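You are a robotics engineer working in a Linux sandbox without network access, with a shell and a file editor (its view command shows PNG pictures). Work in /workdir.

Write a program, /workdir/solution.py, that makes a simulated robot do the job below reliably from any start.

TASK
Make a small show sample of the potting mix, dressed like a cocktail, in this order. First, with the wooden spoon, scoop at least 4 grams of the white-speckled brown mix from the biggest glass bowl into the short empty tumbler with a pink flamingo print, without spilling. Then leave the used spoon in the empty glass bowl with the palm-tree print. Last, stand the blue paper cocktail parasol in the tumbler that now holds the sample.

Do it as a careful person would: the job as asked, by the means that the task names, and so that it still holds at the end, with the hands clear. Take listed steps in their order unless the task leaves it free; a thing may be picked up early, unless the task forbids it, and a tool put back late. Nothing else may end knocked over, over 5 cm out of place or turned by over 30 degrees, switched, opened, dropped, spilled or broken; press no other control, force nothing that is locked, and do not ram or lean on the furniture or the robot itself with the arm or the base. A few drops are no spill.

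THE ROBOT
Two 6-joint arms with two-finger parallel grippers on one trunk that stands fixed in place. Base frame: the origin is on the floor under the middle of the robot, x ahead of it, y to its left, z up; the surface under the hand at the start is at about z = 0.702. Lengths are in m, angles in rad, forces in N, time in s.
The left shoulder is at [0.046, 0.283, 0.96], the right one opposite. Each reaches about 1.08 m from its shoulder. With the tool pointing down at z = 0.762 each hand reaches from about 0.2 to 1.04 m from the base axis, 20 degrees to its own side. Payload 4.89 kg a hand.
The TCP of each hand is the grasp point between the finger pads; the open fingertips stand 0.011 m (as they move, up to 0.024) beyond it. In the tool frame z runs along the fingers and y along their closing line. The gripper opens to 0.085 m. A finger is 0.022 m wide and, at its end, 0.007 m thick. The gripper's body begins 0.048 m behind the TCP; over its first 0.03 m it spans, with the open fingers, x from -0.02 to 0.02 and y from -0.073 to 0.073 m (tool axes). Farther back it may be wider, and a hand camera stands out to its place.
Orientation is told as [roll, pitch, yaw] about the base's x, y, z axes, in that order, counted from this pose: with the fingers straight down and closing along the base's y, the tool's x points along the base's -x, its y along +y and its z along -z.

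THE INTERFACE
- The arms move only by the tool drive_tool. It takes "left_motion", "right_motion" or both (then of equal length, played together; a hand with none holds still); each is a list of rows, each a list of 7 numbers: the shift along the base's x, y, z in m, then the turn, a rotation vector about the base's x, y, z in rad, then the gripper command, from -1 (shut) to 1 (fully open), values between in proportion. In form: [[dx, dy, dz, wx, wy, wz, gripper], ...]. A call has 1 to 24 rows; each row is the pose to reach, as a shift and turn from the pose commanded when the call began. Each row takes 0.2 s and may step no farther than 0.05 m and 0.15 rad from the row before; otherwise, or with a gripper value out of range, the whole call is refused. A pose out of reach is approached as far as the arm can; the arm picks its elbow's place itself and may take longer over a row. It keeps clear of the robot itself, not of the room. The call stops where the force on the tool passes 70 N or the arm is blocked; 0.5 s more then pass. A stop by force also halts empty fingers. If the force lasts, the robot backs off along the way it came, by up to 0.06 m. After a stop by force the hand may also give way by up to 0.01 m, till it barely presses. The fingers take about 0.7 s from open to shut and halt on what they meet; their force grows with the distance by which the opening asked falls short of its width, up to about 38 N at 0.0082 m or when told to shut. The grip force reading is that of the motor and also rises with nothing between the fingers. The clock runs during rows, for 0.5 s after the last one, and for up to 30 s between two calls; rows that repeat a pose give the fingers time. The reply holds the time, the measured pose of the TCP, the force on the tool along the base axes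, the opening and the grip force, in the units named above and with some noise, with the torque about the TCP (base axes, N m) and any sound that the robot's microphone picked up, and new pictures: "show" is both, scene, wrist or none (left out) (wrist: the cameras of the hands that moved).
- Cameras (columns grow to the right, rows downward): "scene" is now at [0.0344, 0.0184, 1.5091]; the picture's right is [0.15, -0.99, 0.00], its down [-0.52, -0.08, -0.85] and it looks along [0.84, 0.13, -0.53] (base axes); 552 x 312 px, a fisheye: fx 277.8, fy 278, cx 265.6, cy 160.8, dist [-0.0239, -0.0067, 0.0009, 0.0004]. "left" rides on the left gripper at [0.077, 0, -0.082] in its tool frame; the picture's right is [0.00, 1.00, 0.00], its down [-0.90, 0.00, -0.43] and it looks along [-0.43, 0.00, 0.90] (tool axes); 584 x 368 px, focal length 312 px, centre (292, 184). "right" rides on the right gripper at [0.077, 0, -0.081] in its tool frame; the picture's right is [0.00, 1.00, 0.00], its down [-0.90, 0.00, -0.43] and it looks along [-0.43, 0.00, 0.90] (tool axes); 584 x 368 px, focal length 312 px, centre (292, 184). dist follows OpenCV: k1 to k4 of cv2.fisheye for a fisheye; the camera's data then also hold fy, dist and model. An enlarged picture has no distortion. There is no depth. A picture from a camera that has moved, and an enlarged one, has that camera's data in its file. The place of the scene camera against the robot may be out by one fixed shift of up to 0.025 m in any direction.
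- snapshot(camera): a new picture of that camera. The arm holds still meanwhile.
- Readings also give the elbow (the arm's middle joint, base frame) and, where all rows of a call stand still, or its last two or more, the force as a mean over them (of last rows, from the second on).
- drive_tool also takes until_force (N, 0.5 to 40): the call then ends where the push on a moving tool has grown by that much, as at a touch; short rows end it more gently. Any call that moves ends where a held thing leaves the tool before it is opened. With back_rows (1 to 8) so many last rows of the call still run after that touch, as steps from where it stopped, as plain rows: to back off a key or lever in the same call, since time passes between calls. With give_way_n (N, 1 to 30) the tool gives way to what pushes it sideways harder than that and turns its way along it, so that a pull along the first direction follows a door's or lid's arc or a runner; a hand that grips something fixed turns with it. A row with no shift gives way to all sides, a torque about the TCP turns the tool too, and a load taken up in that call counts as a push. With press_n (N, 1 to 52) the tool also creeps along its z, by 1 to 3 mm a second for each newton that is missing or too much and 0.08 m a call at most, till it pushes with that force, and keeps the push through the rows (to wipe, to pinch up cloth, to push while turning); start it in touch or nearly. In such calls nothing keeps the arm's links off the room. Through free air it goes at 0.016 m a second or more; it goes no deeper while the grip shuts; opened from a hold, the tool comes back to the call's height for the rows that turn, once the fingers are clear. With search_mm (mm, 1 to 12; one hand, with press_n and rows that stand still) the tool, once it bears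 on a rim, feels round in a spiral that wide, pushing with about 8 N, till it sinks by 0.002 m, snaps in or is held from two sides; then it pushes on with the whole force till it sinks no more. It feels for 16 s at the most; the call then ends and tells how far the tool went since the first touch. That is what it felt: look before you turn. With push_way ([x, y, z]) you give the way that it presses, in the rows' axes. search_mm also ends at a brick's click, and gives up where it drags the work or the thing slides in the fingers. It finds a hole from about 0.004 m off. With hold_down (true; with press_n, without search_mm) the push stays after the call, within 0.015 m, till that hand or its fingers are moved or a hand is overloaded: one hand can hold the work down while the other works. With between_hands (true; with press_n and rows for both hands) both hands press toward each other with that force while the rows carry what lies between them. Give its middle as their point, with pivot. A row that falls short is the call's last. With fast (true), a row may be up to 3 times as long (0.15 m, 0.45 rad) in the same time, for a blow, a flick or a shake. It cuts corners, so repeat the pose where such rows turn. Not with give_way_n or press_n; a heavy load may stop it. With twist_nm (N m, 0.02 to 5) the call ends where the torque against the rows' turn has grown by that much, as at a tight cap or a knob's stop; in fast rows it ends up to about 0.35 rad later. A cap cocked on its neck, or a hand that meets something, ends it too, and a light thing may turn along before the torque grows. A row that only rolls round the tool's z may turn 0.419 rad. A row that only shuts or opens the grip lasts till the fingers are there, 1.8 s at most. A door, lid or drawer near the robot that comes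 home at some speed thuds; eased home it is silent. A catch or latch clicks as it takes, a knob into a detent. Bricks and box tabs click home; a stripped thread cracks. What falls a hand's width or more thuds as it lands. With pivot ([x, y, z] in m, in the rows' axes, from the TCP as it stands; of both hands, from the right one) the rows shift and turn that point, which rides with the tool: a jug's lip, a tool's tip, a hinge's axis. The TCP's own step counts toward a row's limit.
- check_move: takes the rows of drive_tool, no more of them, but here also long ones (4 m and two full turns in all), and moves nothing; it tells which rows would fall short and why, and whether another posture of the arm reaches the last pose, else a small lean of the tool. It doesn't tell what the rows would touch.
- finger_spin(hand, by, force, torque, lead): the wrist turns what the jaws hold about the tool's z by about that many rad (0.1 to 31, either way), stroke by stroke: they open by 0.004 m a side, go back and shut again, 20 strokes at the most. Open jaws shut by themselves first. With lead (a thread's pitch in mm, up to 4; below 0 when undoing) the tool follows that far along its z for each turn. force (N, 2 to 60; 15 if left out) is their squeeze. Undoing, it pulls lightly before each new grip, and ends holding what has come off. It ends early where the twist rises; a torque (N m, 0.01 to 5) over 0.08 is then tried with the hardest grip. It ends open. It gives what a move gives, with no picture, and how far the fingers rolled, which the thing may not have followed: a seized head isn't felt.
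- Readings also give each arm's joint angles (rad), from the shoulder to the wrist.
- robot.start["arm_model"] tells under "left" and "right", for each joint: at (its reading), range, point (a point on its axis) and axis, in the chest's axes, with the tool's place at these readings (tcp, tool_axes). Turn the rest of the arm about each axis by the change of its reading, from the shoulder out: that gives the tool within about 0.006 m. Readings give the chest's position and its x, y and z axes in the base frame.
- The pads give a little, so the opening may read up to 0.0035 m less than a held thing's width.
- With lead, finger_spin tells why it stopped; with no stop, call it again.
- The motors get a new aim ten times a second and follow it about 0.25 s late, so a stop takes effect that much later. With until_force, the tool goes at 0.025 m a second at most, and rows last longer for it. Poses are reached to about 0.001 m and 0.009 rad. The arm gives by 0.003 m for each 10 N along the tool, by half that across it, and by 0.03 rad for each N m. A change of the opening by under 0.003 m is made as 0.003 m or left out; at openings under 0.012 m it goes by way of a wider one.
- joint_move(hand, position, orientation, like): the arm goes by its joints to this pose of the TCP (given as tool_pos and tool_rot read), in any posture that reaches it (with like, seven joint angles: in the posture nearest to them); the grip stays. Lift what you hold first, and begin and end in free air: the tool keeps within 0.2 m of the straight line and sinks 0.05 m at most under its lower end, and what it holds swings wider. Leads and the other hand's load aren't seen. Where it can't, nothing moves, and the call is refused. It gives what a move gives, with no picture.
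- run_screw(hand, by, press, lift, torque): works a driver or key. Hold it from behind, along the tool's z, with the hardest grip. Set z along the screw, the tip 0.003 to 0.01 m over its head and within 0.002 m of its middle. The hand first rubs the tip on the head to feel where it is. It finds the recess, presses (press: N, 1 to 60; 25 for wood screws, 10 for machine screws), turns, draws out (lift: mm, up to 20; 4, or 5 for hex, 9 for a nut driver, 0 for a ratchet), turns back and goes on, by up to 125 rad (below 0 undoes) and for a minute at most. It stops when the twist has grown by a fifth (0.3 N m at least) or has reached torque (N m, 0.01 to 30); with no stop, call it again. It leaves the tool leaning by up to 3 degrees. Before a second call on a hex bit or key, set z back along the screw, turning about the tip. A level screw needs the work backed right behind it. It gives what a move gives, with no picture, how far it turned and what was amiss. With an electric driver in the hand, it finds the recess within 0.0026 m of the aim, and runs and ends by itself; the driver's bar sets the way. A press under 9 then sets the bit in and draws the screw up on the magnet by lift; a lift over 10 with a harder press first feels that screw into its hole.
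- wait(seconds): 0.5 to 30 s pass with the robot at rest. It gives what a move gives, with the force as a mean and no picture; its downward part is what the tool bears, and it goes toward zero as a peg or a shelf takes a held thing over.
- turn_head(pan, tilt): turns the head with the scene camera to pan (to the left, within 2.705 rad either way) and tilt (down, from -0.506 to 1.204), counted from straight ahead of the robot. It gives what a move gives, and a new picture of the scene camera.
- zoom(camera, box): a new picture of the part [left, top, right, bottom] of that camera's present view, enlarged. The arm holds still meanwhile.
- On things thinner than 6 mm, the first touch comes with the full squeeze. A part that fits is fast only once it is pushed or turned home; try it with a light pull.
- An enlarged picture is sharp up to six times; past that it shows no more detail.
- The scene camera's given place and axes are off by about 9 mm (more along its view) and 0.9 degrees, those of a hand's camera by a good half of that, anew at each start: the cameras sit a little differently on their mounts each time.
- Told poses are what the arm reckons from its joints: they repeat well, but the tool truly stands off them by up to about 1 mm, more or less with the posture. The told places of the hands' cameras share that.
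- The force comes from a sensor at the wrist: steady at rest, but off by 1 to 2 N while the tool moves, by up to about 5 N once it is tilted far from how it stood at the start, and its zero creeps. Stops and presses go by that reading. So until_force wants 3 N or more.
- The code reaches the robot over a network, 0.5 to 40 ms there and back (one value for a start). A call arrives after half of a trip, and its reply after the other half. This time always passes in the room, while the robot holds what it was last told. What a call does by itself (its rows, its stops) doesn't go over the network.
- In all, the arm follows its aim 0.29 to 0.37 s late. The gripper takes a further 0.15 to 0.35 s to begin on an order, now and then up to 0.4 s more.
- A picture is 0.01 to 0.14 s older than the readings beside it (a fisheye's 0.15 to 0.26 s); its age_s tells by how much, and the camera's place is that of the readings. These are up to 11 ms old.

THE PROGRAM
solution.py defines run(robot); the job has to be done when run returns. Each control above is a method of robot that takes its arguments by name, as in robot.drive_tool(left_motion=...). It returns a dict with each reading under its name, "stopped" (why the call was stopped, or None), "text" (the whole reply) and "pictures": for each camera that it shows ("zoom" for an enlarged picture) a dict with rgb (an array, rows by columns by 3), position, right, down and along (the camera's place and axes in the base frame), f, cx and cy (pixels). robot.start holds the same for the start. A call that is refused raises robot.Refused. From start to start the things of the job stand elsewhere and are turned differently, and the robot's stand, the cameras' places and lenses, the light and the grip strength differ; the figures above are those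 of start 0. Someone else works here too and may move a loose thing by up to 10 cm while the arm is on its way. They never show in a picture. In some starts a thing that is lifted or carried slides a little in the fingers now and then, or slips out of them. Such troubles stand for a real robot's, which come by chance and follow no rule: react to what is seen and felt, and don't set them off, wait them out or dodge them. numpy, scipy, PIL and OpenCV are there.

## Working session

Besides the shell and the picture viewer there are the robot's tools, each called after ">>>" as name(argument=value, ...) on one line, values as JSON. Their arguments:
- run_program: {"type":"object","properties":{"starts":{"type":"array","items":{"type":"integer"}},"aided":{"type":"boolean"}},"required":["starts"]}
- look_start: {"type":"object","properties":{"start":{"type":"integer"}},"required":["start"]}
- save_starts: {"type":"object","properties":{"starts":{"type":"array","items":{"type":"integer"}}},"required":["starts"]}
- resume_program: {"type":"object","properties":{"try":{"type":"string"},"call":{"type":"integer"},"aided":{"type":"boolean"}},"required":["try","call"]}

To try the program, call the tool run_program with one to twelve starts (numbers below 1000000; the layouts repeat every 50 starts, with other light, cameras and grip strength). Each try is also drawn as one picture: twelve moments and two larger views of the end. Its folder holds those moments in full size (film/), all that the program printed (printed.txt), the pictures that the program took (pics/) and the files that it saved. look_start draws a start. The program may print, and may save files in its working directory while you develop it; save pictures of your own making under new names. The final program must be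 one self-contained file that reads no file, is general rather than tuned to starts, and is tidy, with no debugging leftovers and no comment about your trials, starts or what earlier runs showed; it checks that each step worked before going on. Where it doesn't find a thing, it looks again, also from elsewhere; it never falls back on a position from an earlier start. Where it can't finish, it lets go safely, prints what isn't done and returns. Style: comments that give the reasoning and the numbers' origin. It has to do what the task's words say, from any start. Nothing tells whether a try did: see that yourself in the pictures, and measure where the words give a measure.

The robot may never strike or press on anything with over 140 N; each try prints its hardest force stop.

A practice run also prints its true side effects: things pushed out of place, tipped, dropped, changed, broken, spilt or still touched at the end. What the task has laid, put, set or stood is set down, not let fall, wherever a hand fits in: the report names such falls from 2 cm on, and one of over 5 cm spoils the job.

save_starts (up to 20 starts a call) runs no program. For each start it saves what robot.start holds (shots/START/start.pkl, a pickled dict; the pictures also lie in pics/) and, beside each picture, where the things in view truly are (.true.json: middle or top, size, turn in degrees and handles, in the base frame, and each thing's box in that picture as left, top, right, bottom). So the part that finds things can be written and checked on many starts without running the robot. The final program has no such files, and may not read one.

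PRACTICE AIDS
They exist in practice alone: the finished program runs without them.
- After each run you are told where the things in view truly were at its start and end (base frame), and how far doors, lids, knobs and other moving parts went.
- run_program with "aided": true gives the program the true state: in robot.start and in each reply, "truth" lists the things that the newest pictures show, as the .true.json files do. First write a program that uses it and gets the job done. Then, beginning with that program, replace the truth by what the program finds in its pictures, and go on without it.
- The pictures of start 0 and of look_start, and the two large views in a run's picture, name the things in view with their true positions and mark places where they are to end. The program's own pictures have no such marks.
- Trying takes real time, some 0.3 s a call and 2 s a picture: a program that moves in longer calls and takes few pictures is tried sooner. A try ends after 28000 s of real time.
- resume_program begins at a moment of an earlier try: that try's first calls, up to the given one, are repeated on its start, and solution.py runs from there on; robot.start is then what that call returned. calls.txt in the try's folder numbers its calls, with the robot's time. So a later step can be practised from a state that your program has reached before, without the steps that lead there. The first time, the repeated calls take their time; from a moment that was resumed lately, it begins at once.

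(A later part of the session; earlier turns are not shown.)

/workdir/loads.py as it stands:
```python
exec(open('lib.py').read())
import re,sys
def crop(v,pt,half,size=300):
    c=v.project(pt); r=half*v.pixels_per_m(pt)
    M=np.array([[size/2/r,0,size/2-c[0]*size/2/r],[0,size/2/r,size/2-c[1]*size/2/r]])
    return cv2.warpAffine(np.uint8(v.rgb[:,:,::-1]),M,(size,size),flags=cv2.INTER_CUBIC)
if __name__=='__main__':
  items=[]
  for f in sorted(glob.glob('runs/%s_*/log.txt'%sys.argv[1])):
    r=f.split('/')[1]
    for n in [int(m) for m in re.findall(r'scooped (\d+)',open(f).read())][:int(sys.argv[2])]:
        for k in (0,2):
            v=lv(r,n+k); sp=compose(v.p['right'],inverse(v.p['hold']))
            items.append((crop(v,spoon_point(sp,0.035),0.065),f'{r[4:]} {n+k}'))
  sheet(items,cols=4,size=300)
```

```bash
cd /workdir && ls && wc -l src/* && cat mk.sh && cat t46.py
```

```text
base.py
ed.py
ex1.py
ex10.py
ex10h.py
ex11.py
ex12.py
ex13.py
ex14.py
ex2.py
ex3.py
ex4.py
ex5.py
ex6.py
ex7.py
ex8.py
ex8h.py
ex9.py
exp_drop.py
exp_drop2.py
exp_drop3.py
exp_drop4.py
exp_drop5.py
exp_drop6.py
exp_edge.py
exp_fin.py
exp_h.py
exp_jam.py
exp_knob.py
exp_knob2.py
exp_lie.py
exp_nat.py
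exp_nat2.py
exp_par.py
exp_par2.py
exp_probe.py
exp_rec.py
final_v1.py
final_v2.py
fl.py
kin.py
lib.py
loads.py
mk.sh
mont.py
pics
rep.py
runs
shots
sm.py
solution.py
src
src_bak1
src_bak10
src_bak11
src_bak12
src_bak13
src_bak2
src_bak3
src_bak4
src_bak5
src_bak6
src_bak7
src_bak8
src_bak9
start0
t.py
t10.py
t11.py
t12.py
t13.py
t14.py
t15.py
t16.py
t17.py
t18.py
t19.py
t2.py
t20.py
t21.py
t22.py
t23.py
t24.py
t25.py
t26.py
t27.py
t28.py
t29.py
t3.py
t30.pkl
t30.py
t31.py
t32.py
t33.py
t34.py
t35.py
t36.py
t37.pkl
t37.py
t38.pkl
t38.py
t39.py
t4.py
t40.py
t41.pkl
t41.py
t42.py
t43.py
t44.py
t45.py
t46.py
t5.py
t6.py
t7.py
t8.py
t9.py
tab.py
tail_survey.txt
view
  152 src/a_head.py
  166 src/b_view.py
  307 src/c_things.py
  272 src/d_robot.py
  627 src/e_job.py
   80 src/z_dev.py
 1604 total
#!/bin/sh
# ./mk.sh  -> dev build ; ./mk.sh final -> final build
if [ "$1" = final ]; then cat src/[a-y]_*.py > solution.py; else cat src/*_*.py > solution.py; fi
python3 -c "import ast;ast.parse(open('solution.py').read())" && wc -l solution.py
exec(open('loads.py').read().split("if __name__")[0])
for r in sys.argv[1:]:
    L=open('runs/%s/log.txt'%r).read()
    fs=sorted(glob.glob('runs/%s/v*.pkl'%r)); 
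    ns=[n for n in range(1,len(fs)+1) if 'leave_spoon>find_spoon' in lv(r,n).p['stack'] and lv(r,n).p['spoon'] is not None and apart(lv(r,n).p['spoon'],lv(r,n).p['places']['empty bowl'])<0.07][:2]
    vs=[lv(r,n) for n in ns]; g=vs[0].p['spoon']; print(r,ns,vs[0].p['truth']['wooden spoon']['tilt'],[v.p['cam'] for v in vs])
    for roll in range(-150,181,30):
        f=fit_spoon(vs[:1],g+pose_of(roll=deg(roll))); f2=measure_spoon(vs,f[0])
        print('  %4d  %.2f %.2f'%(roll,f[1],f2[1]), mm(spoon_point(f2[0])-vs[0].p['truth']['wooden spoon']['centre']), dg(f2[0][3:]))
```

```bash
cd /workdir && cat src/a_head.py src/b_view.py
```

```text
"""Scoop a sample of potting mix into the flamingo tumbler, leave the spoon in
the empty palm-tree bowl, and stand the paper parasol in the tumbler.

The right hand works the spoon and the left hand the parasol. Things are found
by fitting their outlines to pictures. A hand camera measures them first; the
head camera is then matched to those measurements and watches the work, since
things may be moved meanwhile and held things may slide or slip.

Lengths are in m and angles in rad. Sizes of things were measured in
pictures; sizes of the gripper come from the robot's description.
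"""
import itertools
from collections import namedtuple
from contextlib import suppress
from functools import cached_property

import cv2
import numpy as np
from scipy.interpolate import PchipInterpolator
from scipy.optimize import least_squares
from scipy.spatial.transform import Rotation

deg = np.radians
UP = np.array([0.0, 0.0, 1.0])
TABLE = 0.702

# Glassware: the radius of the rim's middle line, the rim's height, and the
# radius of the floor, which lies 0.009 above the table in all of them.
Glass = namedtuple("Glass", "name radius rim floor")
BIG = Glass("big bowl", 0.1120, TABLE + 0.113, 0.060)
EMPTY = Glass("empty bowl", 0.0835, TABLE + 0.081, 0.048)
SMALL = Glass("small bowl", 0.0705, TABLE + 0.073, 0.040)
TUMBLER = Glass("tumbler", 0.0350, TABLE + 0.085, 0.033)
FLOOR = TABLE + 0.009
MIX = TABLE + 0.063           # the surface of the mix in the big bowl
GRAIN = 0.011                 # a grain's diameter

SPOON_LENGTH = 0.299
SPOON_HEAD = (0.0425, 0.024)  # half axes of its oval head
NECK = 0.13                   # from the tip, enough to take in head and neck
HANDLE = 0.006                # half the handle's thickness

CANOPY = 0.0314               # radius of the parasol's paper
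KNOB = 0.004                  # thickness of the knob on top of it
APEX = 0.0113                 # the paper's peak, above the plane of its edge
STICK_TIP = 0.082             # below that plane
MIDDLE = 0.032                # likewise; no part is over 0.05 from this point

# A hand's axes: z runs up the fingers, y along their closing line, and x away
# from the camera. At zero angles they are the base's axes.
OPEN = 0.085
AJAR = 0.028                  # enough to pass over the spoon's handle
FINGERTIP = 0.024             # beyond the TCP, when nearly shut
CAMERA_AT = np.array([-0.077, 0.0, 0.082])  # give or take 0.01
CAMERA_AXES = np.array([(0, 1, 0), (0.902, 0, 0.432), (0.432, 0, -0.902)]).T


class GiveUp(Exception):
    """The job can't go on safely."""


class OutOfReach(GiveUp):
    """A move was not begun, since the arm couldn't finish it."""


class Slipped(Exception):
    """The held thing has left the fingers."""


# ---------------------------------------------------------------- geometry

# A pose is (x, y, z, heading, pitch, roll); a positive pitch dips its x axis.

def pose_of(place=(0, 0, 0), heading=0.0, pitch=0.0, roll=0.0):
    return np.array([*place, heading, pitch, roll], float)


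def turn_of(pose):
    return Rotation.from_euler("ZYX", pose[..., 3:])


def axes_of(pose):
    return turn_of(pose).as_matrix()


def compose(pose, step):
    """The pose that step, given in the axes of pose, leads to."""
    angles = (turn_of(pose) * turn_of(step)).as_euler("ZYX")
    return np.concatenate([pose[..., :3] + turn_of(pose).apply(step[..., :3]), angles], -1)


def inverse(pose):
    back = turn_of(pose).inv()
    return np.concatenate([-back.apply(pose[..., :3]), back.as_euler("ZYX")], -1)


def raised(pose, by):
    return pose + pose_of(by * UP)


def unit(v):
    v = np.asarray(v, float)
    return v / np.linalg.norm(v, axis=-1, keepdims=True)


def level(heading):
    """The horizontal unit vector with this heading."""
    return np.array([np.cos(heading), np.sin(heading), 0.0])


def at(place, height):
    return np.array([place[0], place[1], height])


def apart(a, b):
    """Distance on the table's plan."""
    return float(np.hypot(a[0] - b[0], a[1] - b[1]))


def circle(radius, count=72):
    """Points and tangents of a level circle about the origin."""
    angles = np.arange(count) * 2 * np.pi / count
    c, s = np.cos(angles), np.sin(angles)
    return radius * np.stack([c, s, 0 * c], -1), np.stack([-s, c, 0 * c], -1)


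def square(half, cell):
    """A grid of points on a level square about the origin."""
    x, y = np.meshgrid(*[np.arange(-half, half + cell / 2, cell)] * 2)
    return np.dstack([x, y, 0 * x])


def disc(radius):
    points = square(radius, radius / 50)
    return points[np.linalg.norm(points, axis=-1) < radius]


def climb(score, start, steps, halvings=3):
    """Pattern search for the best score; score takes many guesses at once."""
    best, steps = np.array(start, float), np.array(steps, float)
    moves = np.array(list(itertools.product(*[(0, -1, 1) if s else (0,) for s in steps])))
    for _ in range(halvings + 1):
        for _ in range(8):
            scores = score(best + moves * steps)
            pick = int(np.argmax(scores))
            best = best + moves[pick] * steps
            if pick == 0:
                break
        steps = steps / 2
    return best, float(scores[pick])


# ---------------------------------------------------------------- pictures

def blur(image, sigma):
    return cv2.GaussianBlur(image, (0, 0), sigma)


def lookup(image, pixels, outside=0.0):
    """Image values at pixel places; pixel centres lie at half numbers."""
    flat = np.float32(pixels).reshape(-1, 2) - 0.5
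    padded = np.pad(flat, ((0, -len(flat) % 1024), (0, 0))).reshape(-1, 1024, 2)
    values = cv2.remap(image, padded, None, cv2.INTER_LINEAR,
                       borderMode=cv2.BORDER_CONSTANT, borderValue=(outside,) * 4)
    values = values.reshape((-1,) + image.shape[2:])[:len(flat)]
    return values.reshape(pixels.shape[:-1] + image.shape[2:])


def edge_field(rgb, scale):
    """Direction of the edges at a scale in pixels, as cos and sin of twice the
    gradient's angle. Glass shows dark or bright with the light, so polarity is
    dropped; steps under about 15 % (wood grain, noise) count for little."""
    sigma = max(0.7, 0.3 * scale)
    smooth = blur(np.log(rgb + 12.0), sigma)
    gy, gx = np.gradient(smooth * sigma, axis=(0, 1))
    xx, yy, xy = (gx * gx).mean(2), (gy * gy).mean(2), (gx * gy).mean(2)
    field = np.dstack([xx - yy, 2 * xy]) / (xx + yy + 0.045 ** 2)[..., None]
    return blur(np.float32(field), max(0.6, 0.6 * scale))


class View:
    """A picture without distortion, with its camera's corrected place."""

    def __init__(self, picture, turn=np.eye(3), shift=0.0):
        self.rgb = np.float32(picture["rgb"])
        self.axes = turn @ np.array([picture[k] for k in ("right", "down", "along")]).T
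        self.eye = np.array(picture["position"]) + shift
        self.focal = picture["f"]
        self.centre = np.array([picture["cx"], picture["cy"]])
        self.fields = {}

    def project(self, points):
        local = (points - self.eye) @ self.axes
        return self.centre + self.focal * local[..., :2] / np.maximum(local[..., 2:], 1e-3)

    def rays(self, pixels):
        flat = (np.asarray(pixels, float) - self.centre) / self.focal
        return unit(np.concatenate([flat, np.ones_like(flat[..., :1])], -1) @ self.axes.T)

    def on_plane(self, pixels, height):
        rays = self.rays(pixels)
        return self.eye + rays * (height - self.eye[2]) / np.minimum(rays[..., 2:], -1e-3)

    def pixels_per_m(self, point):
        return self.focal / max((point - self.eye) @ self.axes[:, 2], 0.02)

    def shows(self, points):
        pixels = self.project(points)
        return np.all((pixels > 1) & (pixels < np.array(self.rgb.shape[1::-1]) - 1), -1)

    @cached_property
    def masks(self):
        """Pixels by colour, from log ratios that shadows don't change. Wood,
        glare and all, has red/green at 0.7 of green/blue; what its pixels show
        beyond that is the camera's colour cast, and is taken off."""
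        r, g, b = np.moveaxis(np.log(blur(self.rgb, 0.7) + 8.0), -1, 0)
        rg, gb = r - g, g - b
        red = rg - 0.7 * gb
        red -= np.median(np.append(red[(abs(gb - 0.45) < 0.15) & (abs(red) < 0.15)], 0))
        masks = dict(wood=(abs(red) < 0.1) & (gb > 0.1),
                     brown=(red > 0.1) & (gb > 0.03),
                     pink=(red > 0.2) & (gb < 0.03),
                     green=(red < -0.25) & (gb > 0.15),
                     # The arms' caps reach -0.37. In bright light, blue is cut off at 255.
                     blue=(rg < -0.42) & ((gb < -0.22) | (b > np.log(230))),
                     bluish=r - b < -0.5,
                     white=(abs(rg) < 0.15) & (abs(gb) < 0.15) & (g > np.median(g) + 0.2),
                     plain=abs(g - blur(g, 2.5)) < 0.04)
        return {name: np.float32(mask) for name, mask in masks.items()}

    def has(self, colour, points):
        """For each point, whether the picture shows this colour at its place."""
        return lookup(self.masks[colour], self.project(points))

    def edges(self, points, tangents, scale):
        """How well an edge runs along each tangent at each point, up to 1."""
        size = scale * self.pixels_per_m(points.reshape(-1, 3).mean(0))
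        octave = round(2 * np.log2(max(size, 1.0))) / 2
        if octave not in self.fields:
            self.fields[octave] = edge_field(self.rgb, 2 ** octave)
        pixels = self.project(points)
        u, v = np.moveaxis(self.project(points + 1e-3 * tangents) - pixels, -1, 0)
        field = lookup(self.fields[octave], pixels)
        return (field[..., 0] * (v * v - u * u) - field[..., 1] * 2 * u * v) / (u * u + v * v + 1e-9)


def scan(view, middle, half, shapes, count):
    """Slide flat outlines (points, tangents) over a level plane. Gives the best
    separate matches as (place, index of the outline)."""
    cell = 0.002
    reach = int(max(np.abs(points[:, :2]).max() for points, _ in shapes) / cell) + 2
    grid = middle + square(half + reach * cell, cell)
    sigma = max(0.3, 0.4 * cell * view.pixels_per_m(middle))
    rgb = lookup(blur(view.rgb, sigma), view.project(grid))
    seen = cv2.erode(np.uint8(view.shows(grid)), np.ones((5, 5)))
    field = edge_field(rgb, 2.0) * seen[..., None]
    maps = []
    for points, tangents in shapes:
        cols, rows = np.rint(points[:, :2] / cell).astype(int).T + reach
        u, v = tangents[:, 0], tangents[:, 1]
        total = 0.0
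        for k, weight in enumerate((v * v - u * u, -2 * u * v)):
            kernel = np.zeros((2 * reach + 1,) * 2, np.float32)
            np.add.at(kernel, (rows, cols), weight / len(points))
            total = total + cv2.filter2D(field[..., k], -1, kernel)
        maps.append(total[reach:-reach, reach:-reach])
    best, which = np.max(maps, 0), np.argmax(maps, 0)
    rows, cols = np.nonzero(best == cv2.dilate(best, np.ones((13, 13))))
    order = np.argsort(-best[rows, cols])[:count]
    return [(grid[r + reach, c + reach], which[r, c]) for r, c in zip(rows[order], cols[order])]


def mount_error(pictures, told):
    """How a camera sits off its told place on the hand, as a pose in its own axes.
    The open fingers are the one thing in view whose place is known exactly.
    They are grey and the table is orange, so the most orange value of each
    pixel over several pictures leaves their silhouette."""
    rgb = np.float32([p["rgb"] for p in pictures])
    warm = ((rgb[..., 0] - rgb[..., 2]) / (rgb[..., 0] + rgb[..., 2] + 60)).max(0)
    warm = np.minimum(warm, np.median(warm))
    # Three edges of each pad (0.022 wide, 0.007 thick, ending 0.011 beyond the
    # TCP, its corners rounded off by 0.001), each with its outward direction.
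    edges = [((-0.010, 0.0440, -0.0098), (-0.010, 0.0490, -0.0098), (0, 0, -1)),
             ((-0.007, 0.0425, -0.011), (0.007, 0.0425, -0.011), (0, -1, 0)),
             ((0.011, 0.0425, -0.005), (0.011, 0.0425, 0.015), (0, -1, 0))]
    sides = [(1, 1, 1), (1, -1, 1)]
    points = np.vstack([np.linspace(a, b, 8) * s for a, b, _ in edges for s in sides])
    outward = np.vstack([np.tile(n, (8, 1)) * s for _, _, n in edges for s in sides])
    focal, centre = pictures[0]["f"], np.array([pictures[0]["cx"], pictures[0]["cy"]])

    def contrast(guesses, image, gap):
        def shade(hand_points):
            local = ((hand_points - CAMERA_AT) @ CAMERA_AXES - guesses[:, None, :3]) @ axes_of(guesses)
            return lookup(image, centre + focal * local[..., :2] / local[..., 2:]).mean(1)
        return shade(points + gap * outward) - shade(points - gap * outward)

    error = pose_of()
    for sigma, gap, roll in ((8, 0.003, 0), (3, 0.001, 0), (1.2, 0.0004, 0.004)):
        image = blur(warm, sigma)
        error, _ = climb(lambda g: contrast(g, image, gap), error, [gap, gap, gap, roll, 0, 0])
    return error + pose_of((CAMERA_AT - told) @ CAMERA_AXES)


def head_error(eye, seen, measured):
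    """The (turn, shift) of the head camera that puts the seen points' rays
    through the measured points, and whether that explains them all."""
    def misfit(x):
        offsets = measured - eye - x[3:]
        rays = Rotation.from_rotvec(x[:3]).apply(unit(seen - eye))
        misses = offsets - rays * np.linalg.norm(offsets, axis=1, keepdims=True)
        # Each term in units of its usual size: 1 mm for a measurement, and the
        # robot's stated errors for the camera's axes and place.
        return np.r_[misses.ravel() / 0.001, x[:3] / deg(0.9), x[3:] / 0.017]

    fit = least_squares(misfit, np.zeros(6))
    return (Rotation.from_rotvec(fit.x[:3]).as_matrix(), fit.x[3:]), np.abs(fit.fun).max() < 3.5
```

```bash
cd /workdir && cat src/c_things.py
```

```text
# ---------------------------------------------------------------- glassware

def fit_rim(view, glass, place):
    """Refine the middle of a rim. Gives it, and how much of the rim shows."""
    points, tangents = circle(glass.radius)
    best = at(place, glass.rim)
    for scale in (0.005, 0.0025):
        best, quality = climb(lambda g: view.edges(g[:, None] + points, tangents, scale).mean(1),
                              best, [scale / 2, scale / 2, 0])
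    return best, quality


def find_rims(view, glass, place, half, count=4):
    """Rims of this size near a place, as (middle, quality), the best first."""
    peaks = scan(view, at(place, glass.rim), half, [circle(glass.radius, 120)], count)
    return sorted((fit_rim(view, glass, p) for p, _ in peaks), key=lambda fit: -fit[1])


def print_share(view, glass, middle, colour):
    """The share of the glass's wall that shows this colour."""
    wall = [at(middle, FLOOR + k * (glass.rim - FLOOR))
            + circle(glass.floor + np.sqrt(k) * (glass.radius - glass.floor), 120)[0]
            for k in np.linspace(0.2, 0.9, 20)]
    return view.has(colour, np.array(wall)).mean()


def is_described(view, glass, middle):
    """Whether the glass at this place is the one that the task describes."""
    if glass is BIG:
        mix = at(middle, MIX) + disc(0.07)
        return view.has("brown", mix).mean() > 0.25 and view.has("white", mix).mean() > 0.03
    # The table shows through an empty one, half way up even if its floor glares.
    # Over 0.4 of that looks plain, against about 0.15 in one full of grains.
    inside = at(middle, FLOOR + 0.04) + disc(glass.floor)
    empty = view.has("wood", inside).mean() > 0.25 and view.has("plain", inside).mean() > 0.3
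    # A print takes up 0.04 of the wall or more, and a third of that where glare pales it.
    return empty and print_share(view, glass, middle, "green" if glass is EMPTY else "pink") > 0.005


def count_grains(view, middle):
    """A count of the grains in the tumbler, seen from above, that errs low:
    hidden grains are missed, and white ones, which look like glints, left out."""
    share = view.has("brown", at(middle, FLOOR + GRAIN) + disc(TUMBLER.floor)).mean()
    return share * (2 * TUMBLER.floor / GRAIN) ** 2


# ---------------------------------------------------------------- spoon

# The spoon's pose is that of its tip, on the handle's middle line. Its x axis
# points out of the tip, and the head's hollow faces along its z axis.

# Its postures at rest, as the height of the head's middle and the pitch. At a bowl
# it leans in with its handle on the rim, or is propped up with its neck on the rim.
FLAT = (TABLE + HANDLE, 0.0)
POSTURES = {BIG: [(MIX + 0.008, deg(22)), (BIG.rim + 0.025, deg(-30))],
            EMPTY: [(FLOOR + 0.022, deg(29)), (EMPTY.rim + 0.022, deg(-22))]}


def spoon_point(pose, back=SPOON_LENGTH / 2):
    """The point of the handle's middle line this far behind the tip."""
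    return pose[:3] - back * axes_of(pose)[:, 0]


def spoon_outline(poses, eye, length=SPOON_LENGTH):
    """Silhouette points and tangents for many poses, seen from eye."""
    axes = axes_of(poses).transpose(0, 2, 1)
    tip, along = poses[:, None, :3], axes[:, :1]
    a, b = SPOON_HEAD
    angles = np.linspace(-2.8, 2.8, 40)  # the neck takes the rest of the oval
    c, s = np.cos(angles), np.sin(angles)
    points = [tip + np.stack([a * (c - 1), b * s, 0 * c + 0.005], -1) @ axes]
    tangents = [unit(np.stack([-a * s, b * c, 0 * c], -1)) @ axes]
    back = np.arange(0.09, length - 0.008, 0.01)[:, None]
    middle = tip - back * along
    # The handle widens from 0.011 at the neck to 0.013 at its end.
    side = unit(np.cross(along, middle - eye)) * (0.0049 + 0.0054 * back)
    for sign in (1, -1):
        points.append(middle + sign * side)
        tangents.append(np.broadcast_to(along, middle.shape))
    return np.concatenate(points, 1), np.concatenate(tangents, 1)


def spoon_rim(pose):
    """Points round the spoon as seen from above."""
    return spoon_outline(pose[None], pose[:3] + UP)[0][0]


def spoon_match(views, poses, scale):
    return np.mean([v.edges(*spoon_outline(poses, v.eye), scale).mean(1) for v in views], 0)


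def fit_spoon(views, pose):
    """Refine the pose of a resting spoon; gives it and the fit's quality. Its
    height and pitch stay as they are unless there are two views to tell them."""
    to_tip = pose_of((SPOON_LENGTH / 2, 0, 0))
    best = compose(pose, -to_tip)
    free = len(views) > 1

    def score(middles, scale):
        sunk = TABLE - middles[:, 2] + SPOON_LENGTH / 2 * abs(np.sin(middles[:, 4]))
        return spoon_match(views, compose(middles, to_tip), scale) - 20 * np.maximum(sunk, 0)

    for scale in (0.005, 0.002):
        steps = scale * np.array([0.5, 0.5, 0.5 * free, 4, 4 * free, 0])
        best, quality = climb(lambda g: score(g, scale), best, steps)
    pose = compose(best, to_tip)
    # Other things can have such an outline, but not its colour as well.
    line = spoon_point(pose, np.linspace(0.01, SPOON_LENGTH)[:, None])
    return pose, quality * min(1, min(view.has("wood", line).mean() for view in views) / 0.6)


def measure_spoon(views, pose):
    """As fit_spoon, from a view from above and another. Seen aslant on the table,
    its shadow can pass for it, so if it may be lying flat the first view decides."""
    pose, quality = fit_spoon(views, pose)
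    tip, end = (views[0].on_plane(views[0].project(spoon_point(pose, back)), TABLE + HANDLE)
                for back in (0, SPOON_LENGTH))
    flat, _ = fit_spoon(views[:1], pose_of(tip, np.arctan2(tip[1] - end[1], tip[0] - end[0])))
    return flat if spoon_match(views, flat[None], 0.002)[0] > 0.7 * quality else pose, quality


def posture_of(pose):
    return spoon_point(pose, SPOON_HEAD[0])[2], pose[4]


def find_spoons(view, place, half, posture):
    """Spoons in this posture near a place, as (pose, quality), the best first.
    The head and neck are looked for first."""
    height, pitch = posture
    to_tip = pose_of((SPOON_HEAD[0], 0, 0))
    poses = compose(np.array([pose_of(heading=h, pitch=pitch) for h in deg(np.arange(0, 360, 7.5))]), to_tip)
    middle = at(place, height)
    shapes = []
    for points, tangents in zip(*spoon_outline(poses, view.eye - middle, NECK)):
        flat, ahead = (view.on_plane(view.project(middle + p), height) - middle
                       for p in (points, points + 1e-3 * tangents))
        shapes.append((flat, unit(ahead - flat)))
    fits = [fit_spoon([view], poses[k] + pose_of(spot)) for spot, k in scan(view, middle, half, shapes, 5)]
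    return sorted(fits, key=lambda fit: -fit[1])


def spoon_hold(back, lean, depth):
    """The hand's pose in the spoon's axes: it grips this far behind the tip,
    leans toward the handle's end, and has the handle depth beyond its TCP."""
    back, lean, depth = np.broadcast_arrays(back, lean, depth)
    return np.stack([-back - depth * np.sin(lean), 0 * back, depth * np.cos(lean),
                     0 * back, -lean, 0 * back], -1)


def fit_hold(view, hand, hold):
    """Refine the hand's hold on the spoon; gives it and the fit's quality. The
    spoon may have slid or pivoted between the pads. Its depth can't be told
    from the camera's own error, so a shift across it is let be."""
    lean = -hold[4]
    back, depth = -hold[0] - hold[2] * np.tan(lean), hold[2] / np.cos(lean)
    across = pose_of(unit(np.cross(axes_of(compose(hand, inverse(hold)))[:, 0], hand[:3] - view.eye)))

    def score(g, scale):
        poses = compose(hand, inverse(spoon_hold(g[:, 0], g[:, 1], depth)))
        # Seen from behind, a slide looks much like a pivot, so a change has to earn
        # its keep: least for a slide backward, which is the way that the mix pushes.
        slide, pivot = g[:, 0] - back, abs(g[:, 1] - lean)
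        doubt = np.maximum(9 * slide, -3 * slide) + 0.3 * np.minimum(pivot, 0.15) + 0.02 * (g[:, 2] / 0.004) ** 2
        return spoon_match([view], poses + g[:, 2:] * across, scale) - doubt

    guesses = np.array(list(itertools.product(back + np.arange(-0.024, 0.013, 0.003),
                                              lean + deg(np.arange(-9, 48, 1.5)),
                                              np.arange(-0.004, 0.005, 0.002))))
    best = guesses[np.argmax(score(guesses, 0.003))]
    best, quality = climb(lambda g: score(g, 0.002), best, [0.001, 0.01, 0.001])
    return spoon_hold(best[0], best[1], depth), quality


# ---------------------------------------------------------------- parasol

# The parasol's pose is that of the middle of its paper's edge; its z axis runs
# up the stick.

COMPASS = circle(1, 48)[0][:, :2]
PAPER = np.vstack([circle(CANOPY)[0], APEX * UP])
# With its middle at this height it just clears the bowls, and doesn't fall far if it slips.
CARRY = BIG.rim + 0.06


def canopy_reach(view):
    """How far the largest blue patch reaches, in pixels, in each direction of the
    compass; or None. A patch that runs out of the picture doesn't count, since
    its size is unknown."""
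    blue = np.uint8(view.masks["blue"])
    # From below, the ribs cut the paper into sectors, which are joined again.
    joint = np.ones((max(5, int(np.sqrt(blue.sum()) / 7)) | 1,) * 2)
    patches, _ = cv2.findContours(cv2.morphologyEx(blue, cv2.MORPH_CLOSE, joint),
                                  cv2.RETR_EXTERNAL, cv2.CHAIN_APPROX_SIMPLE)
    corner = np.array(blue.shape[::-1]) - 1
    edge = max((p for p in patches if np.all((p > 0) & (p < corner))), key=cv2.contourArea, default=None)
    if edge is None or cv2.contourArea(edge) < 40:
        return None
    # However blurred, the true edge lies half way between the tones on its two sides.
    patch = cv2.fillConvexPoly(0 * blue, cv2.convexHull(edge), 1)
    near, around = (cv2.dilate(patch, np.ones((size, size))) > 0 for size in (5, 13))
    tone = blur(view.rgb[..., 2] - view.rgb[..., 0], 0.7)
    half = (np.median(tone[patch * blue > 0]) + np.median(tone[around & ~near])) / 2
    pixels = np.argwhere(near & (tone > max(half, 5)))[:, ::-1] + 0.5
    return (pixels @ COMPASS.T).max(0) if len(pixels) else None


def guess_canopy(view):
    """A rough place from one view, or None. The paper's width tells its distance."""
    reach = canopy_reach(view)
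    if reach is None:
        return None
    pixel, width = 2 * reach @ COMPASS / len(COMPASS), (reach + np.roll(reach, len(COMPASS) // 2)).max()
    place = view.eye + view.rays(pixel) * 2 * CANOPY * view.focal / width
    return place if place[2] > TABLE + 0.02 else view.on_plane(pixel, TABLE + 0.02)


def likeness(views, pose):
    """What speaks for this pose of the parasol, apart from the paper's outline, which is much
    the same either way up. From the side the stick shows; the top is all paper, while the
    ribs leave 0.7 of the underside; and one end of it rests on the table, or not far above."""
    middle, axes = pose[:3], axes_of(pose)
    stick = middle - np.linspace(0.03, 0.075, 20)[:, None] * axes[:, 2]
    paper = middle + disc(0.8 * CANOPY) @ axes.T
    low_end = middle[2] + min(APEX * axes[2, 2], -STICK_TIP * axes[2, 2])
    return sum(view.edges(stick, axes[:, 2], 0.004).mean()
               + 2 * unit(view.eye - middle) @ axes[:, 2] * (view.has("bluish", paper).mean() - 0.84)
               for view in views) - 10 * abs(low_end - TABLE)


def fit_canopy(views, poses):
    """Refine guesses of the parasol's pose. Gives the likeliest, and the usual miss of
    the paper's outline, which is endless where too little paper shows. One view
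    can't tell which way it leans, so that is only fitted to two or more."""
    reaches = [canopy_reach(view) for view in views]
    if any(reach is None for reach in reaches):
        return poses[0], np.inf
    free = np.eye(6)[[0, 1, 2, 4, 5] if len(views) > 1 else [0, 1, 2]]

    def refine(pose):
        def misfit(x):
            guess = compose(pose, x @ free)
            paper = guess[:3] + turn_of(guess).apply(PAPER)
            return np.concatenate([((view.project(paper) @ COMPASS.T).max(0) - reach) / view.pixels_per_m(pose[:3])
                                   for view, reach in zip(views, reaches)])

        rough = least_squares(misfit, np.zeros(len(free)))
        # Where fingers hide the paper's edge, the outline's miss counts for little.
        fit = least_squares(misfit, rough.x, loss="cauchy", f_scale=0.0003)
        pose, misses = compose(pose, fit.x @ free), np.abs(fit.fun)
        # A mean miss of 0.0005 weighs as much as a stick in plain view.
        return likeness(views, pose) - np.minimum(misses, 0.002).mean() / 0.0005, pose, np.median(misses)

    _, pose, miss = max(map(refine, poses), key=lambda fit: fit[0])
    # Edge-on, the paper's thin ends don't show, and it seems farther off than it is.
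    facing = max(abs(unit(view.eye - pose[:3]) @ axes_of(pose)[:, 2]) for view in views)
    return pose, miss if facing > 0.2 else np.inf


def measure_canopy(views, place):
    """As fit_canopy, for a parasol that may stand, lie or be upside down."""
    leans = itertools.product(range(0, 360, 90), (30, 70, 110, 150))
    return fit_canopy(views, [pose_of(place, *deg(lean)) for lean in leans])


def tilt_of(pose):
    return np.arccos(np.clip(axes_of(pose)[2, 2], -1, 1))


def carrying(hand, hold):
    """The hand's pose, moved up or down to carry the parasol in it."""
    middle = compose(compose(hand, inverse(hold)), pose_of(-MIDDLE * UP))
    return raised(hand, CARRY - middle[2])


def parasol_hold(height, lean, depth=0.0, aside=0.0):
    """The hand's pose in the parasol's axes: its fingers lean this far from the stick,
    meet it at this height with their middle so far aside, and go depth beyond it."""
    return compose(pose_of(height * UP, pitch=lean), pose_of((aside, 0, FINGERTIP - depth)))


def paper_hold(lean, side, turn=0.0):
    """As parasol_hold, for a pinch on the faces of the paper, 0.008 in from its edge."""
    edge = pose_of(CANOPY * level(turn), turn, lean)
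    return compose(edge, pose_of((FINGERTIP - 0.008) * UP, side * np.pi / 2))


def flattened(hold):
    """What becomes of a hold on the paper as the fingers shut, since the parasol
    turns till its paper lies flat between them. None for any other hold."""
    edge = compose(hold, pose_of((0.008 - FINGERTIP) * UP))
    if np.hypot(*edge[:2]) < CANOPY / 2:
        return None
    return paper_hold(np.arctan2(CANOPY, -APEX), np.sign(axes_of(hold)[2, 1]), np.arctan2(edge[1], edge[0]))


def drawing_out(pose):
    """The standing parasol's way out of its glass, whose rim is no higher than the
    paper's peak. From a low one it comes upright; from a tall one it leans over as
    it comes, so that it stays low."""
    x, y, _ = axes_of(pose)[:, 2]
    pivot = pose[:3] + 0.008 * UP
    more = min(deg(72), np.arccos(np.clip((CARRY - pivot[2]) / 0.065, 0, 1))) - tilt_of(pose)
    way = []
    for drawn, share in ((0.035, 0), (0.065, 0.5), (0.097, 1)):
        turn = Rotation.from_rotvec(share * more * unit([-y, x + 1e-9, 0])) * turn_of(pose)
        way.append(np.r_[pivot + turn.apply(drawn * UP), turn.as_euler("ZYX")])
    return way
```

```bash
cd /workdir && cat src/d_robot.py
```

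```text
# ---------------------------------------------------------------- the robot

def gripper_shell():
    """Points on the gripper and on its camera's underside, in the hand's axes,
    with the fingers open just enough for the spoon's handle."""
    heights = np.arange(0, 0.141, 0.005)
    bends = (0, 0.030, 0.046, 0.086, 0.100, 0.110)  # above the fingertips
    across = np.interp(heights, bends, (0.021, 0.023, 0.047, 0.067, 0.067, 0.038))
    along = np.interp(heights, bends, (0.011, 0.011, 0.015, 0.020, 0.020, 0.038))
    layers = [square(1, 0.2) * (x, y, 0) + (z - FINGERTIP) * UP for x, y, z in zip(along, across, heights)]
    layers.append(square(0.02, 0.004) + CAMERA_AT - 0.012 * UP)
    return np.reshape(layers, (-1, 3))


GRIPPER = gripper_shell()


def gripper_at(hand):
    return hand[:3] + turn_of(hand).apply(GRIPPER)


def clearance(points, glassware):
    """The least distance of the points from any (glass, middle); below zero,
    they meet it. Nothing gets under a bowl's flare from above, so its outside
    counts as upright, while its inside narrows by 0.3 of the depth."""
    gaps = []
    for glass, middle in glassware:
        out = np.linalg.norm(points[:, :2] - middle[:2], axis=1) - glass.radius
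        above = points[:, 2] - glass.rim
        beside = np.maximum(out, 0.3 * np.minimum(above, 0) - out) - 0.002
        gaps.append(np.where((beside > 0) & (above > 0), np.hypot(beside, above), np.maximum(beside, above)))
    return np.min(gaps)


def crowding(points, glassware, views):
    """A cost for bringing these points among the things on the table; endless if
    they meet a glass. Other things are no taller than the glassware, and a place
    is surely free of them where a camera sees bare wood, or the parasol, behind it."""
    room = clearance(points, glassware)
    free = np.max([view.has(colour, points) for view in views for colour in ("wood", "blue")], 0)
    doubt = np.mean((points[:, 2] < BIG.rim) * (1 - free))
    return 7 * doubt + 100 * max(0, 0.012 - room) if room > 0.002 else np.inf


def enlarged(robot, camera, lens, offset, reach):
    """An enlarged picture of the square at offset from the lens's centre."""
    size = np.array(lens["rgb"].shape[1::-1])
    reach = min(reach, size.min() / 2)
    middle = np.clip(offset + (lens["cx"], lens["cy"]), reach, size - reach)
    box = [int(edge) for edge in (*(middle - reach), *(middle + reach))]
    return robot.zoom(camera=camera, box=box)["pictures"]["zoom"]


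class Head:
    """The scene camera. It takes in the whole table without turning, so one
    correction holds for all its pictures."""

    def __init__(self, robot):
        self.robot = robot
        self.lens = robot.turn_head(pan=0.0, tilt=0.85)["pictures"]["scene"]
        self.error = (np.eye(3), np.zeros(3))

    def picture(self, point, half):
        sight = point - self.lens["position"]
        x, y, z = (sight @ self.lens[k] for k in ("right", "down", "along"))
        # In a fisheye, the distance from the centre goes with the angle.
        offset = self.lens["f"] * np.arctan2(np.hypot(x, y), z) * unit([x, y + 1e-9])
        return enlarged(self.robot, "scene", self.lens, offset, self.lens["f"] * half / np.linalg.norm(sight))

    def look(self, point, half):
        return View(self.picture(point, half), *self.error)

    def match(self, places):
        """Correct the camera by rims whose places are known. The rims fit better
        as the correction improves, so it is repeated. Gives whether all agree."""
        pictures = [self.picture(place, glass.radius + 0.08) for glass, place in places.items()]
        eye = np.array(self.lens["position"])
        for _ in range(3):
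            turn, shift = self.error
            seen = np.array([find_rims(View(picture, turn, shift), glass, place, 0.06)[0][0]
                             for picture, (glass, place) in zip(pictures, places.items())])
            self.error, agreed = head_error(eye, (seen - eye - shift) @ turn + eye, np.array([*places.values()]))
        return agreed


class Arm:
    """One arm with its gripper and camera. Moves are given as poses of the thing
    that it holds, or of the hand while that is empty."""

    def __init__(self, robot, side):
        self.robot, self.side = robot, side
        self.lens = robot.start["pictures"][side]
        self.mount = pose_of()
        self.outward = 1 if side == "left" else -1
        self.shoulder = np.array([0.046, 0.283 * self.outward, 0.96])
        # Beside the work and out of the head camera's way.
        self.rest = pose_of((0.40, 0.45 * self.outward, 1.12))
        self.width = OPEN
        self.release()
        self.note(robot.start)

    def release(self):
        self.hold = pose_of()  # the hand's pose in the held thing's axes
        self.taken_at = None   # that thing's pose when it was taken
        self.cruise = 0.97     # the least height for travel; it clears the plant by the bowls

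    @property
    def place(self):
        return compose(self.pose, inverse(self.hold))

    def wrist_joints(self, hand):
        """The two joints behind a hand, as in the arm's model: one 0.242 up the fingers,
        and the forearm's end 0.1 from it, across them in the arm's upright plane."""
        up = axes_of(hand)[:, 2]
        wrist = hand[:3] + 0.242 * up
        return wrist, wrist + 0.1 * unit(np.cross(up, np.cross(UP, wrist - self.shoulder)))

    def note(self, reply):
        self.pose = np.r_[reply[self.side + "_tool_pos"], reply[self.side + "_tool_rot"][::-1]]
        self.gap = reply[self.side + "_opening"]

    def rows(self, poses):
        turns = (turn_of(poses) * turn_of(self.pose).inv()).as_rotvec()
        grip = np.full((len(poses), 1), 2 * self.width / OPEN - 1)
        return {self.side + "_motion": np.hstack([poses[:, :3] - self.pose[:3], turns, grip]).tolist()}

    def drive(self, poses, **options):
        """One call. Gives False if it ended at a touch that was asked for."""
        reply = self.robot.drive_tool(**self.rows(poses), **options)
        self.note(reply)
        stopped = reply["stopped"] or ""
        # Shut on nothing, the opening reads under 0.001; on paper, 0.0015.
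        if self.taken_at is not None and ("left the tool" in stopped or self.gap < 0.001):
            self.release()
            raise Slipped
        if "as much as was asked" in stopped:
            return False
        if stopped or np.linalg.norm(self.pose[:3] - poses[-1, :3]) > 0.015:
            raise GiveUp(f"the {self.side} arm stopped short ({stopped or 'out of reach'})")
        return True

    def curve(self, waypoints):
        """The hand's smooth way through waypoints, as a function on 0 to 1."""
        knots = np.array([self.place, *waypoints])
        # The wrist can't turn through the heading that points back at its shoulder.
        ahead = -0.3 * self.outward
        knots[:, 3] = (knots[:, 3] - ahead + np.pi) % (2 * np.pi) + ahead - np.pi
        marks = np.cumsum(np.r_[0, 0.3 + np.maximum(row_sizes(knots), row_sizes(compose(knots, self.hold)))])
        way = PchipInterpolator(marks / marks[-1], knots)
        return lambda shares: compose(way(shares), self.hold)

    def reaches(self, *waypoints):
        poses = self.curve(waypoints)(np.linspace(0, 1, 25)[1:])
        return "every row is in reach" in self.robot.check_move(**self.rows(poses))["text"]

    def move(self, *waypoints, pace=0.9, touch=None):
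        """Move at no more than pace times the top speed. Each call starts and ends
        gently. With touch, stop at so many N, and give False if that happened."""
        if not self.reaches(*waypoints):
            raise OutOfReach(f"a place is out of the {self.side} arm's reach")
        way = self.curve(waypoints)
        for count in itertools.count(2):
            calls = -(-count // 24)
            eased = (1 - np.cos(np.linspace(0, np.pi, -(-count // calls) + 1)[1:])) / 2
            poses = way((np.arange(calls)[:, None] + eased).ravel() / calls)
            if row_sizes(np.vstack([self.pose, poses])).max() <= pace:
                break
        options = {"until_force": touch} if touch else {}
        return all(self.drive(part, **options) for part in np.split(poses, calls))

    def route(self, target, height=None):
        """Waypoints up, across and down. Up there, the lower pitch keeps the wrist
        nearer, which spares reach; where that cramps the arm, it goes level instead.
        A move with no climb spares reach by going half way before it turns."""
        height = height or self.cruise
        ends = [p for p in (self.place, target) if p[2] < height - 0.01 and apart(self.place, target) > 0.03]
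        way = [*(pose_of(at(p, height), p[3], min(p[4], target[4]), p[5]) for p in ends), target]
        if self.reaches(*way):
            return way
        half_way = pose_of(at((self.place + target) / 2, self.place[2]), *self.place[3:])
        return [*([pose_of(at(p, height), p[3]) for p in ends] or [half_way]), target]

    def travel(self, target, pace=0.9, touch=None):
        """As move, along a route. A touch is only felt for on the way down."""
        way = self.route(target)
        if touch and len(way) > 1:
            self.move(*way[:-1], pace=pace)
            way = way[-1:]
        return self.move(*way, pace=pace, touch=touch)

    def fingers(self, width):
        self.release()
        self.width = width
        self.drive(np.tile(self.pose, (4, 1)))

    def take(self, hold, least, most):
        """Shut on a thing. Gives whether the opening lies in this range; if not, it opens again."""
        width = self.width
        self.fingers(0)
        if not least < self.gap < most:
            self.fingers(width)
            return False
        self.hold = hold
        self.taken_at = self.place
        return True

    def put(self, place):
        """Set the held thing down from above, let go of it and rise."""
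        self.move(place, touch=3)
        place = self.place
        self.fingers(AJAR)
        self.move(raised(self.pose, 0.1))
        return place

    def put_back(self):
        """Return the held thing, if possible high enough for it to hang loose on the way."""
        above = raised(self.taken_at, 0.1)
        high = self.route(above, height=1.07)
        self.move(*(high if self.reaches(*high) else self.route(above)), pace=0.6)
        self.put(self.taken_at)

    def park(self):
        if apart(self.pose, self.rest) > 0.01:
            self.travel(self.rest)

    def look(self, point=None, half=None):
        """The camera's whole view, or an enlarged one around a point."""
        axes = axes_of(self.pose) @ CAMERA_AXES
        if point is None:
            picture = self.robot.snapshot(camera=self.side)["pictures"][self.side]
        else:
            local = (point - self.pose[:3] - axes_of(self.pose) @ CAMERA_AT) @ axes
            scale = self.lens["f"] / local[2]
            picture = enlarged(self.robot, self.side, self.lens, scale * local[:2], scale * half)
        return View(picture, axes @ axes_of(self.mount) @ axes.T, axes @ self.mount[:3])

    def face(self, point):
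        """Bring the camera to look at a point, from a height that keeps the fingers
        over the plants: down on near things, and at a slant on far ones. Gives
        False, and stays, if that is out of reach."""
        slant = np.clip(1.3 * (point[0] - 0.4), 0, 0.8)
        distance = max(0.3, (1.08 - point[2]) / np.cos(slant))
        # The camera looks 0.45 rad off the fingers; 0.4 keeps the point clear of them.
        camera = compose(pose_of(point, pitch=-slant), pose_of(distance * UP, pitch=0.4))
        hand = compose(camera, pose_of(-CAMERA_AT))
        if not self.reaches(*self.route(hand)):
            return False
        self.width = OPEN
        self.travel(hand)
        return True

    def step(self, shift):
        """Shift the hand for a second view, if that is in reach."""
        aside = self.pose + pose_of(shift)
        return self.reaches(aside) and self.move(aside)

    def calibrate(self):
        """Picture the open fingers against three parts of the table."""
        pictures = []
        for y, pitch in ((0.30, 0.6), (0.38, 0.8), (0.45, 0.5)):
            self.move(pose_of((0.36, y * self.outward, 1.08), pitch=pitch))
            pictures.append(self.robot.snapshot(camera=self.side)["pictures"][self.side])
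        self.mount = mount_error(pictures, (pictures[-1]["position"] - self.pose[:3]) @ axes_of(self.pose))
        self.park()


def row_sizes(poses):
    """The steps between poses, as shares of a row's limits (0.05 m, 0.15 rad)."""
    return np.maximum(np.linalg.norm(np.diff(poses[:, :3], axis=0), axis=1) / 0.05,
                      (turn_of(poses[1:]) * turn_of(poses[:-1]).inv()).magnitude() / 0.15)
```

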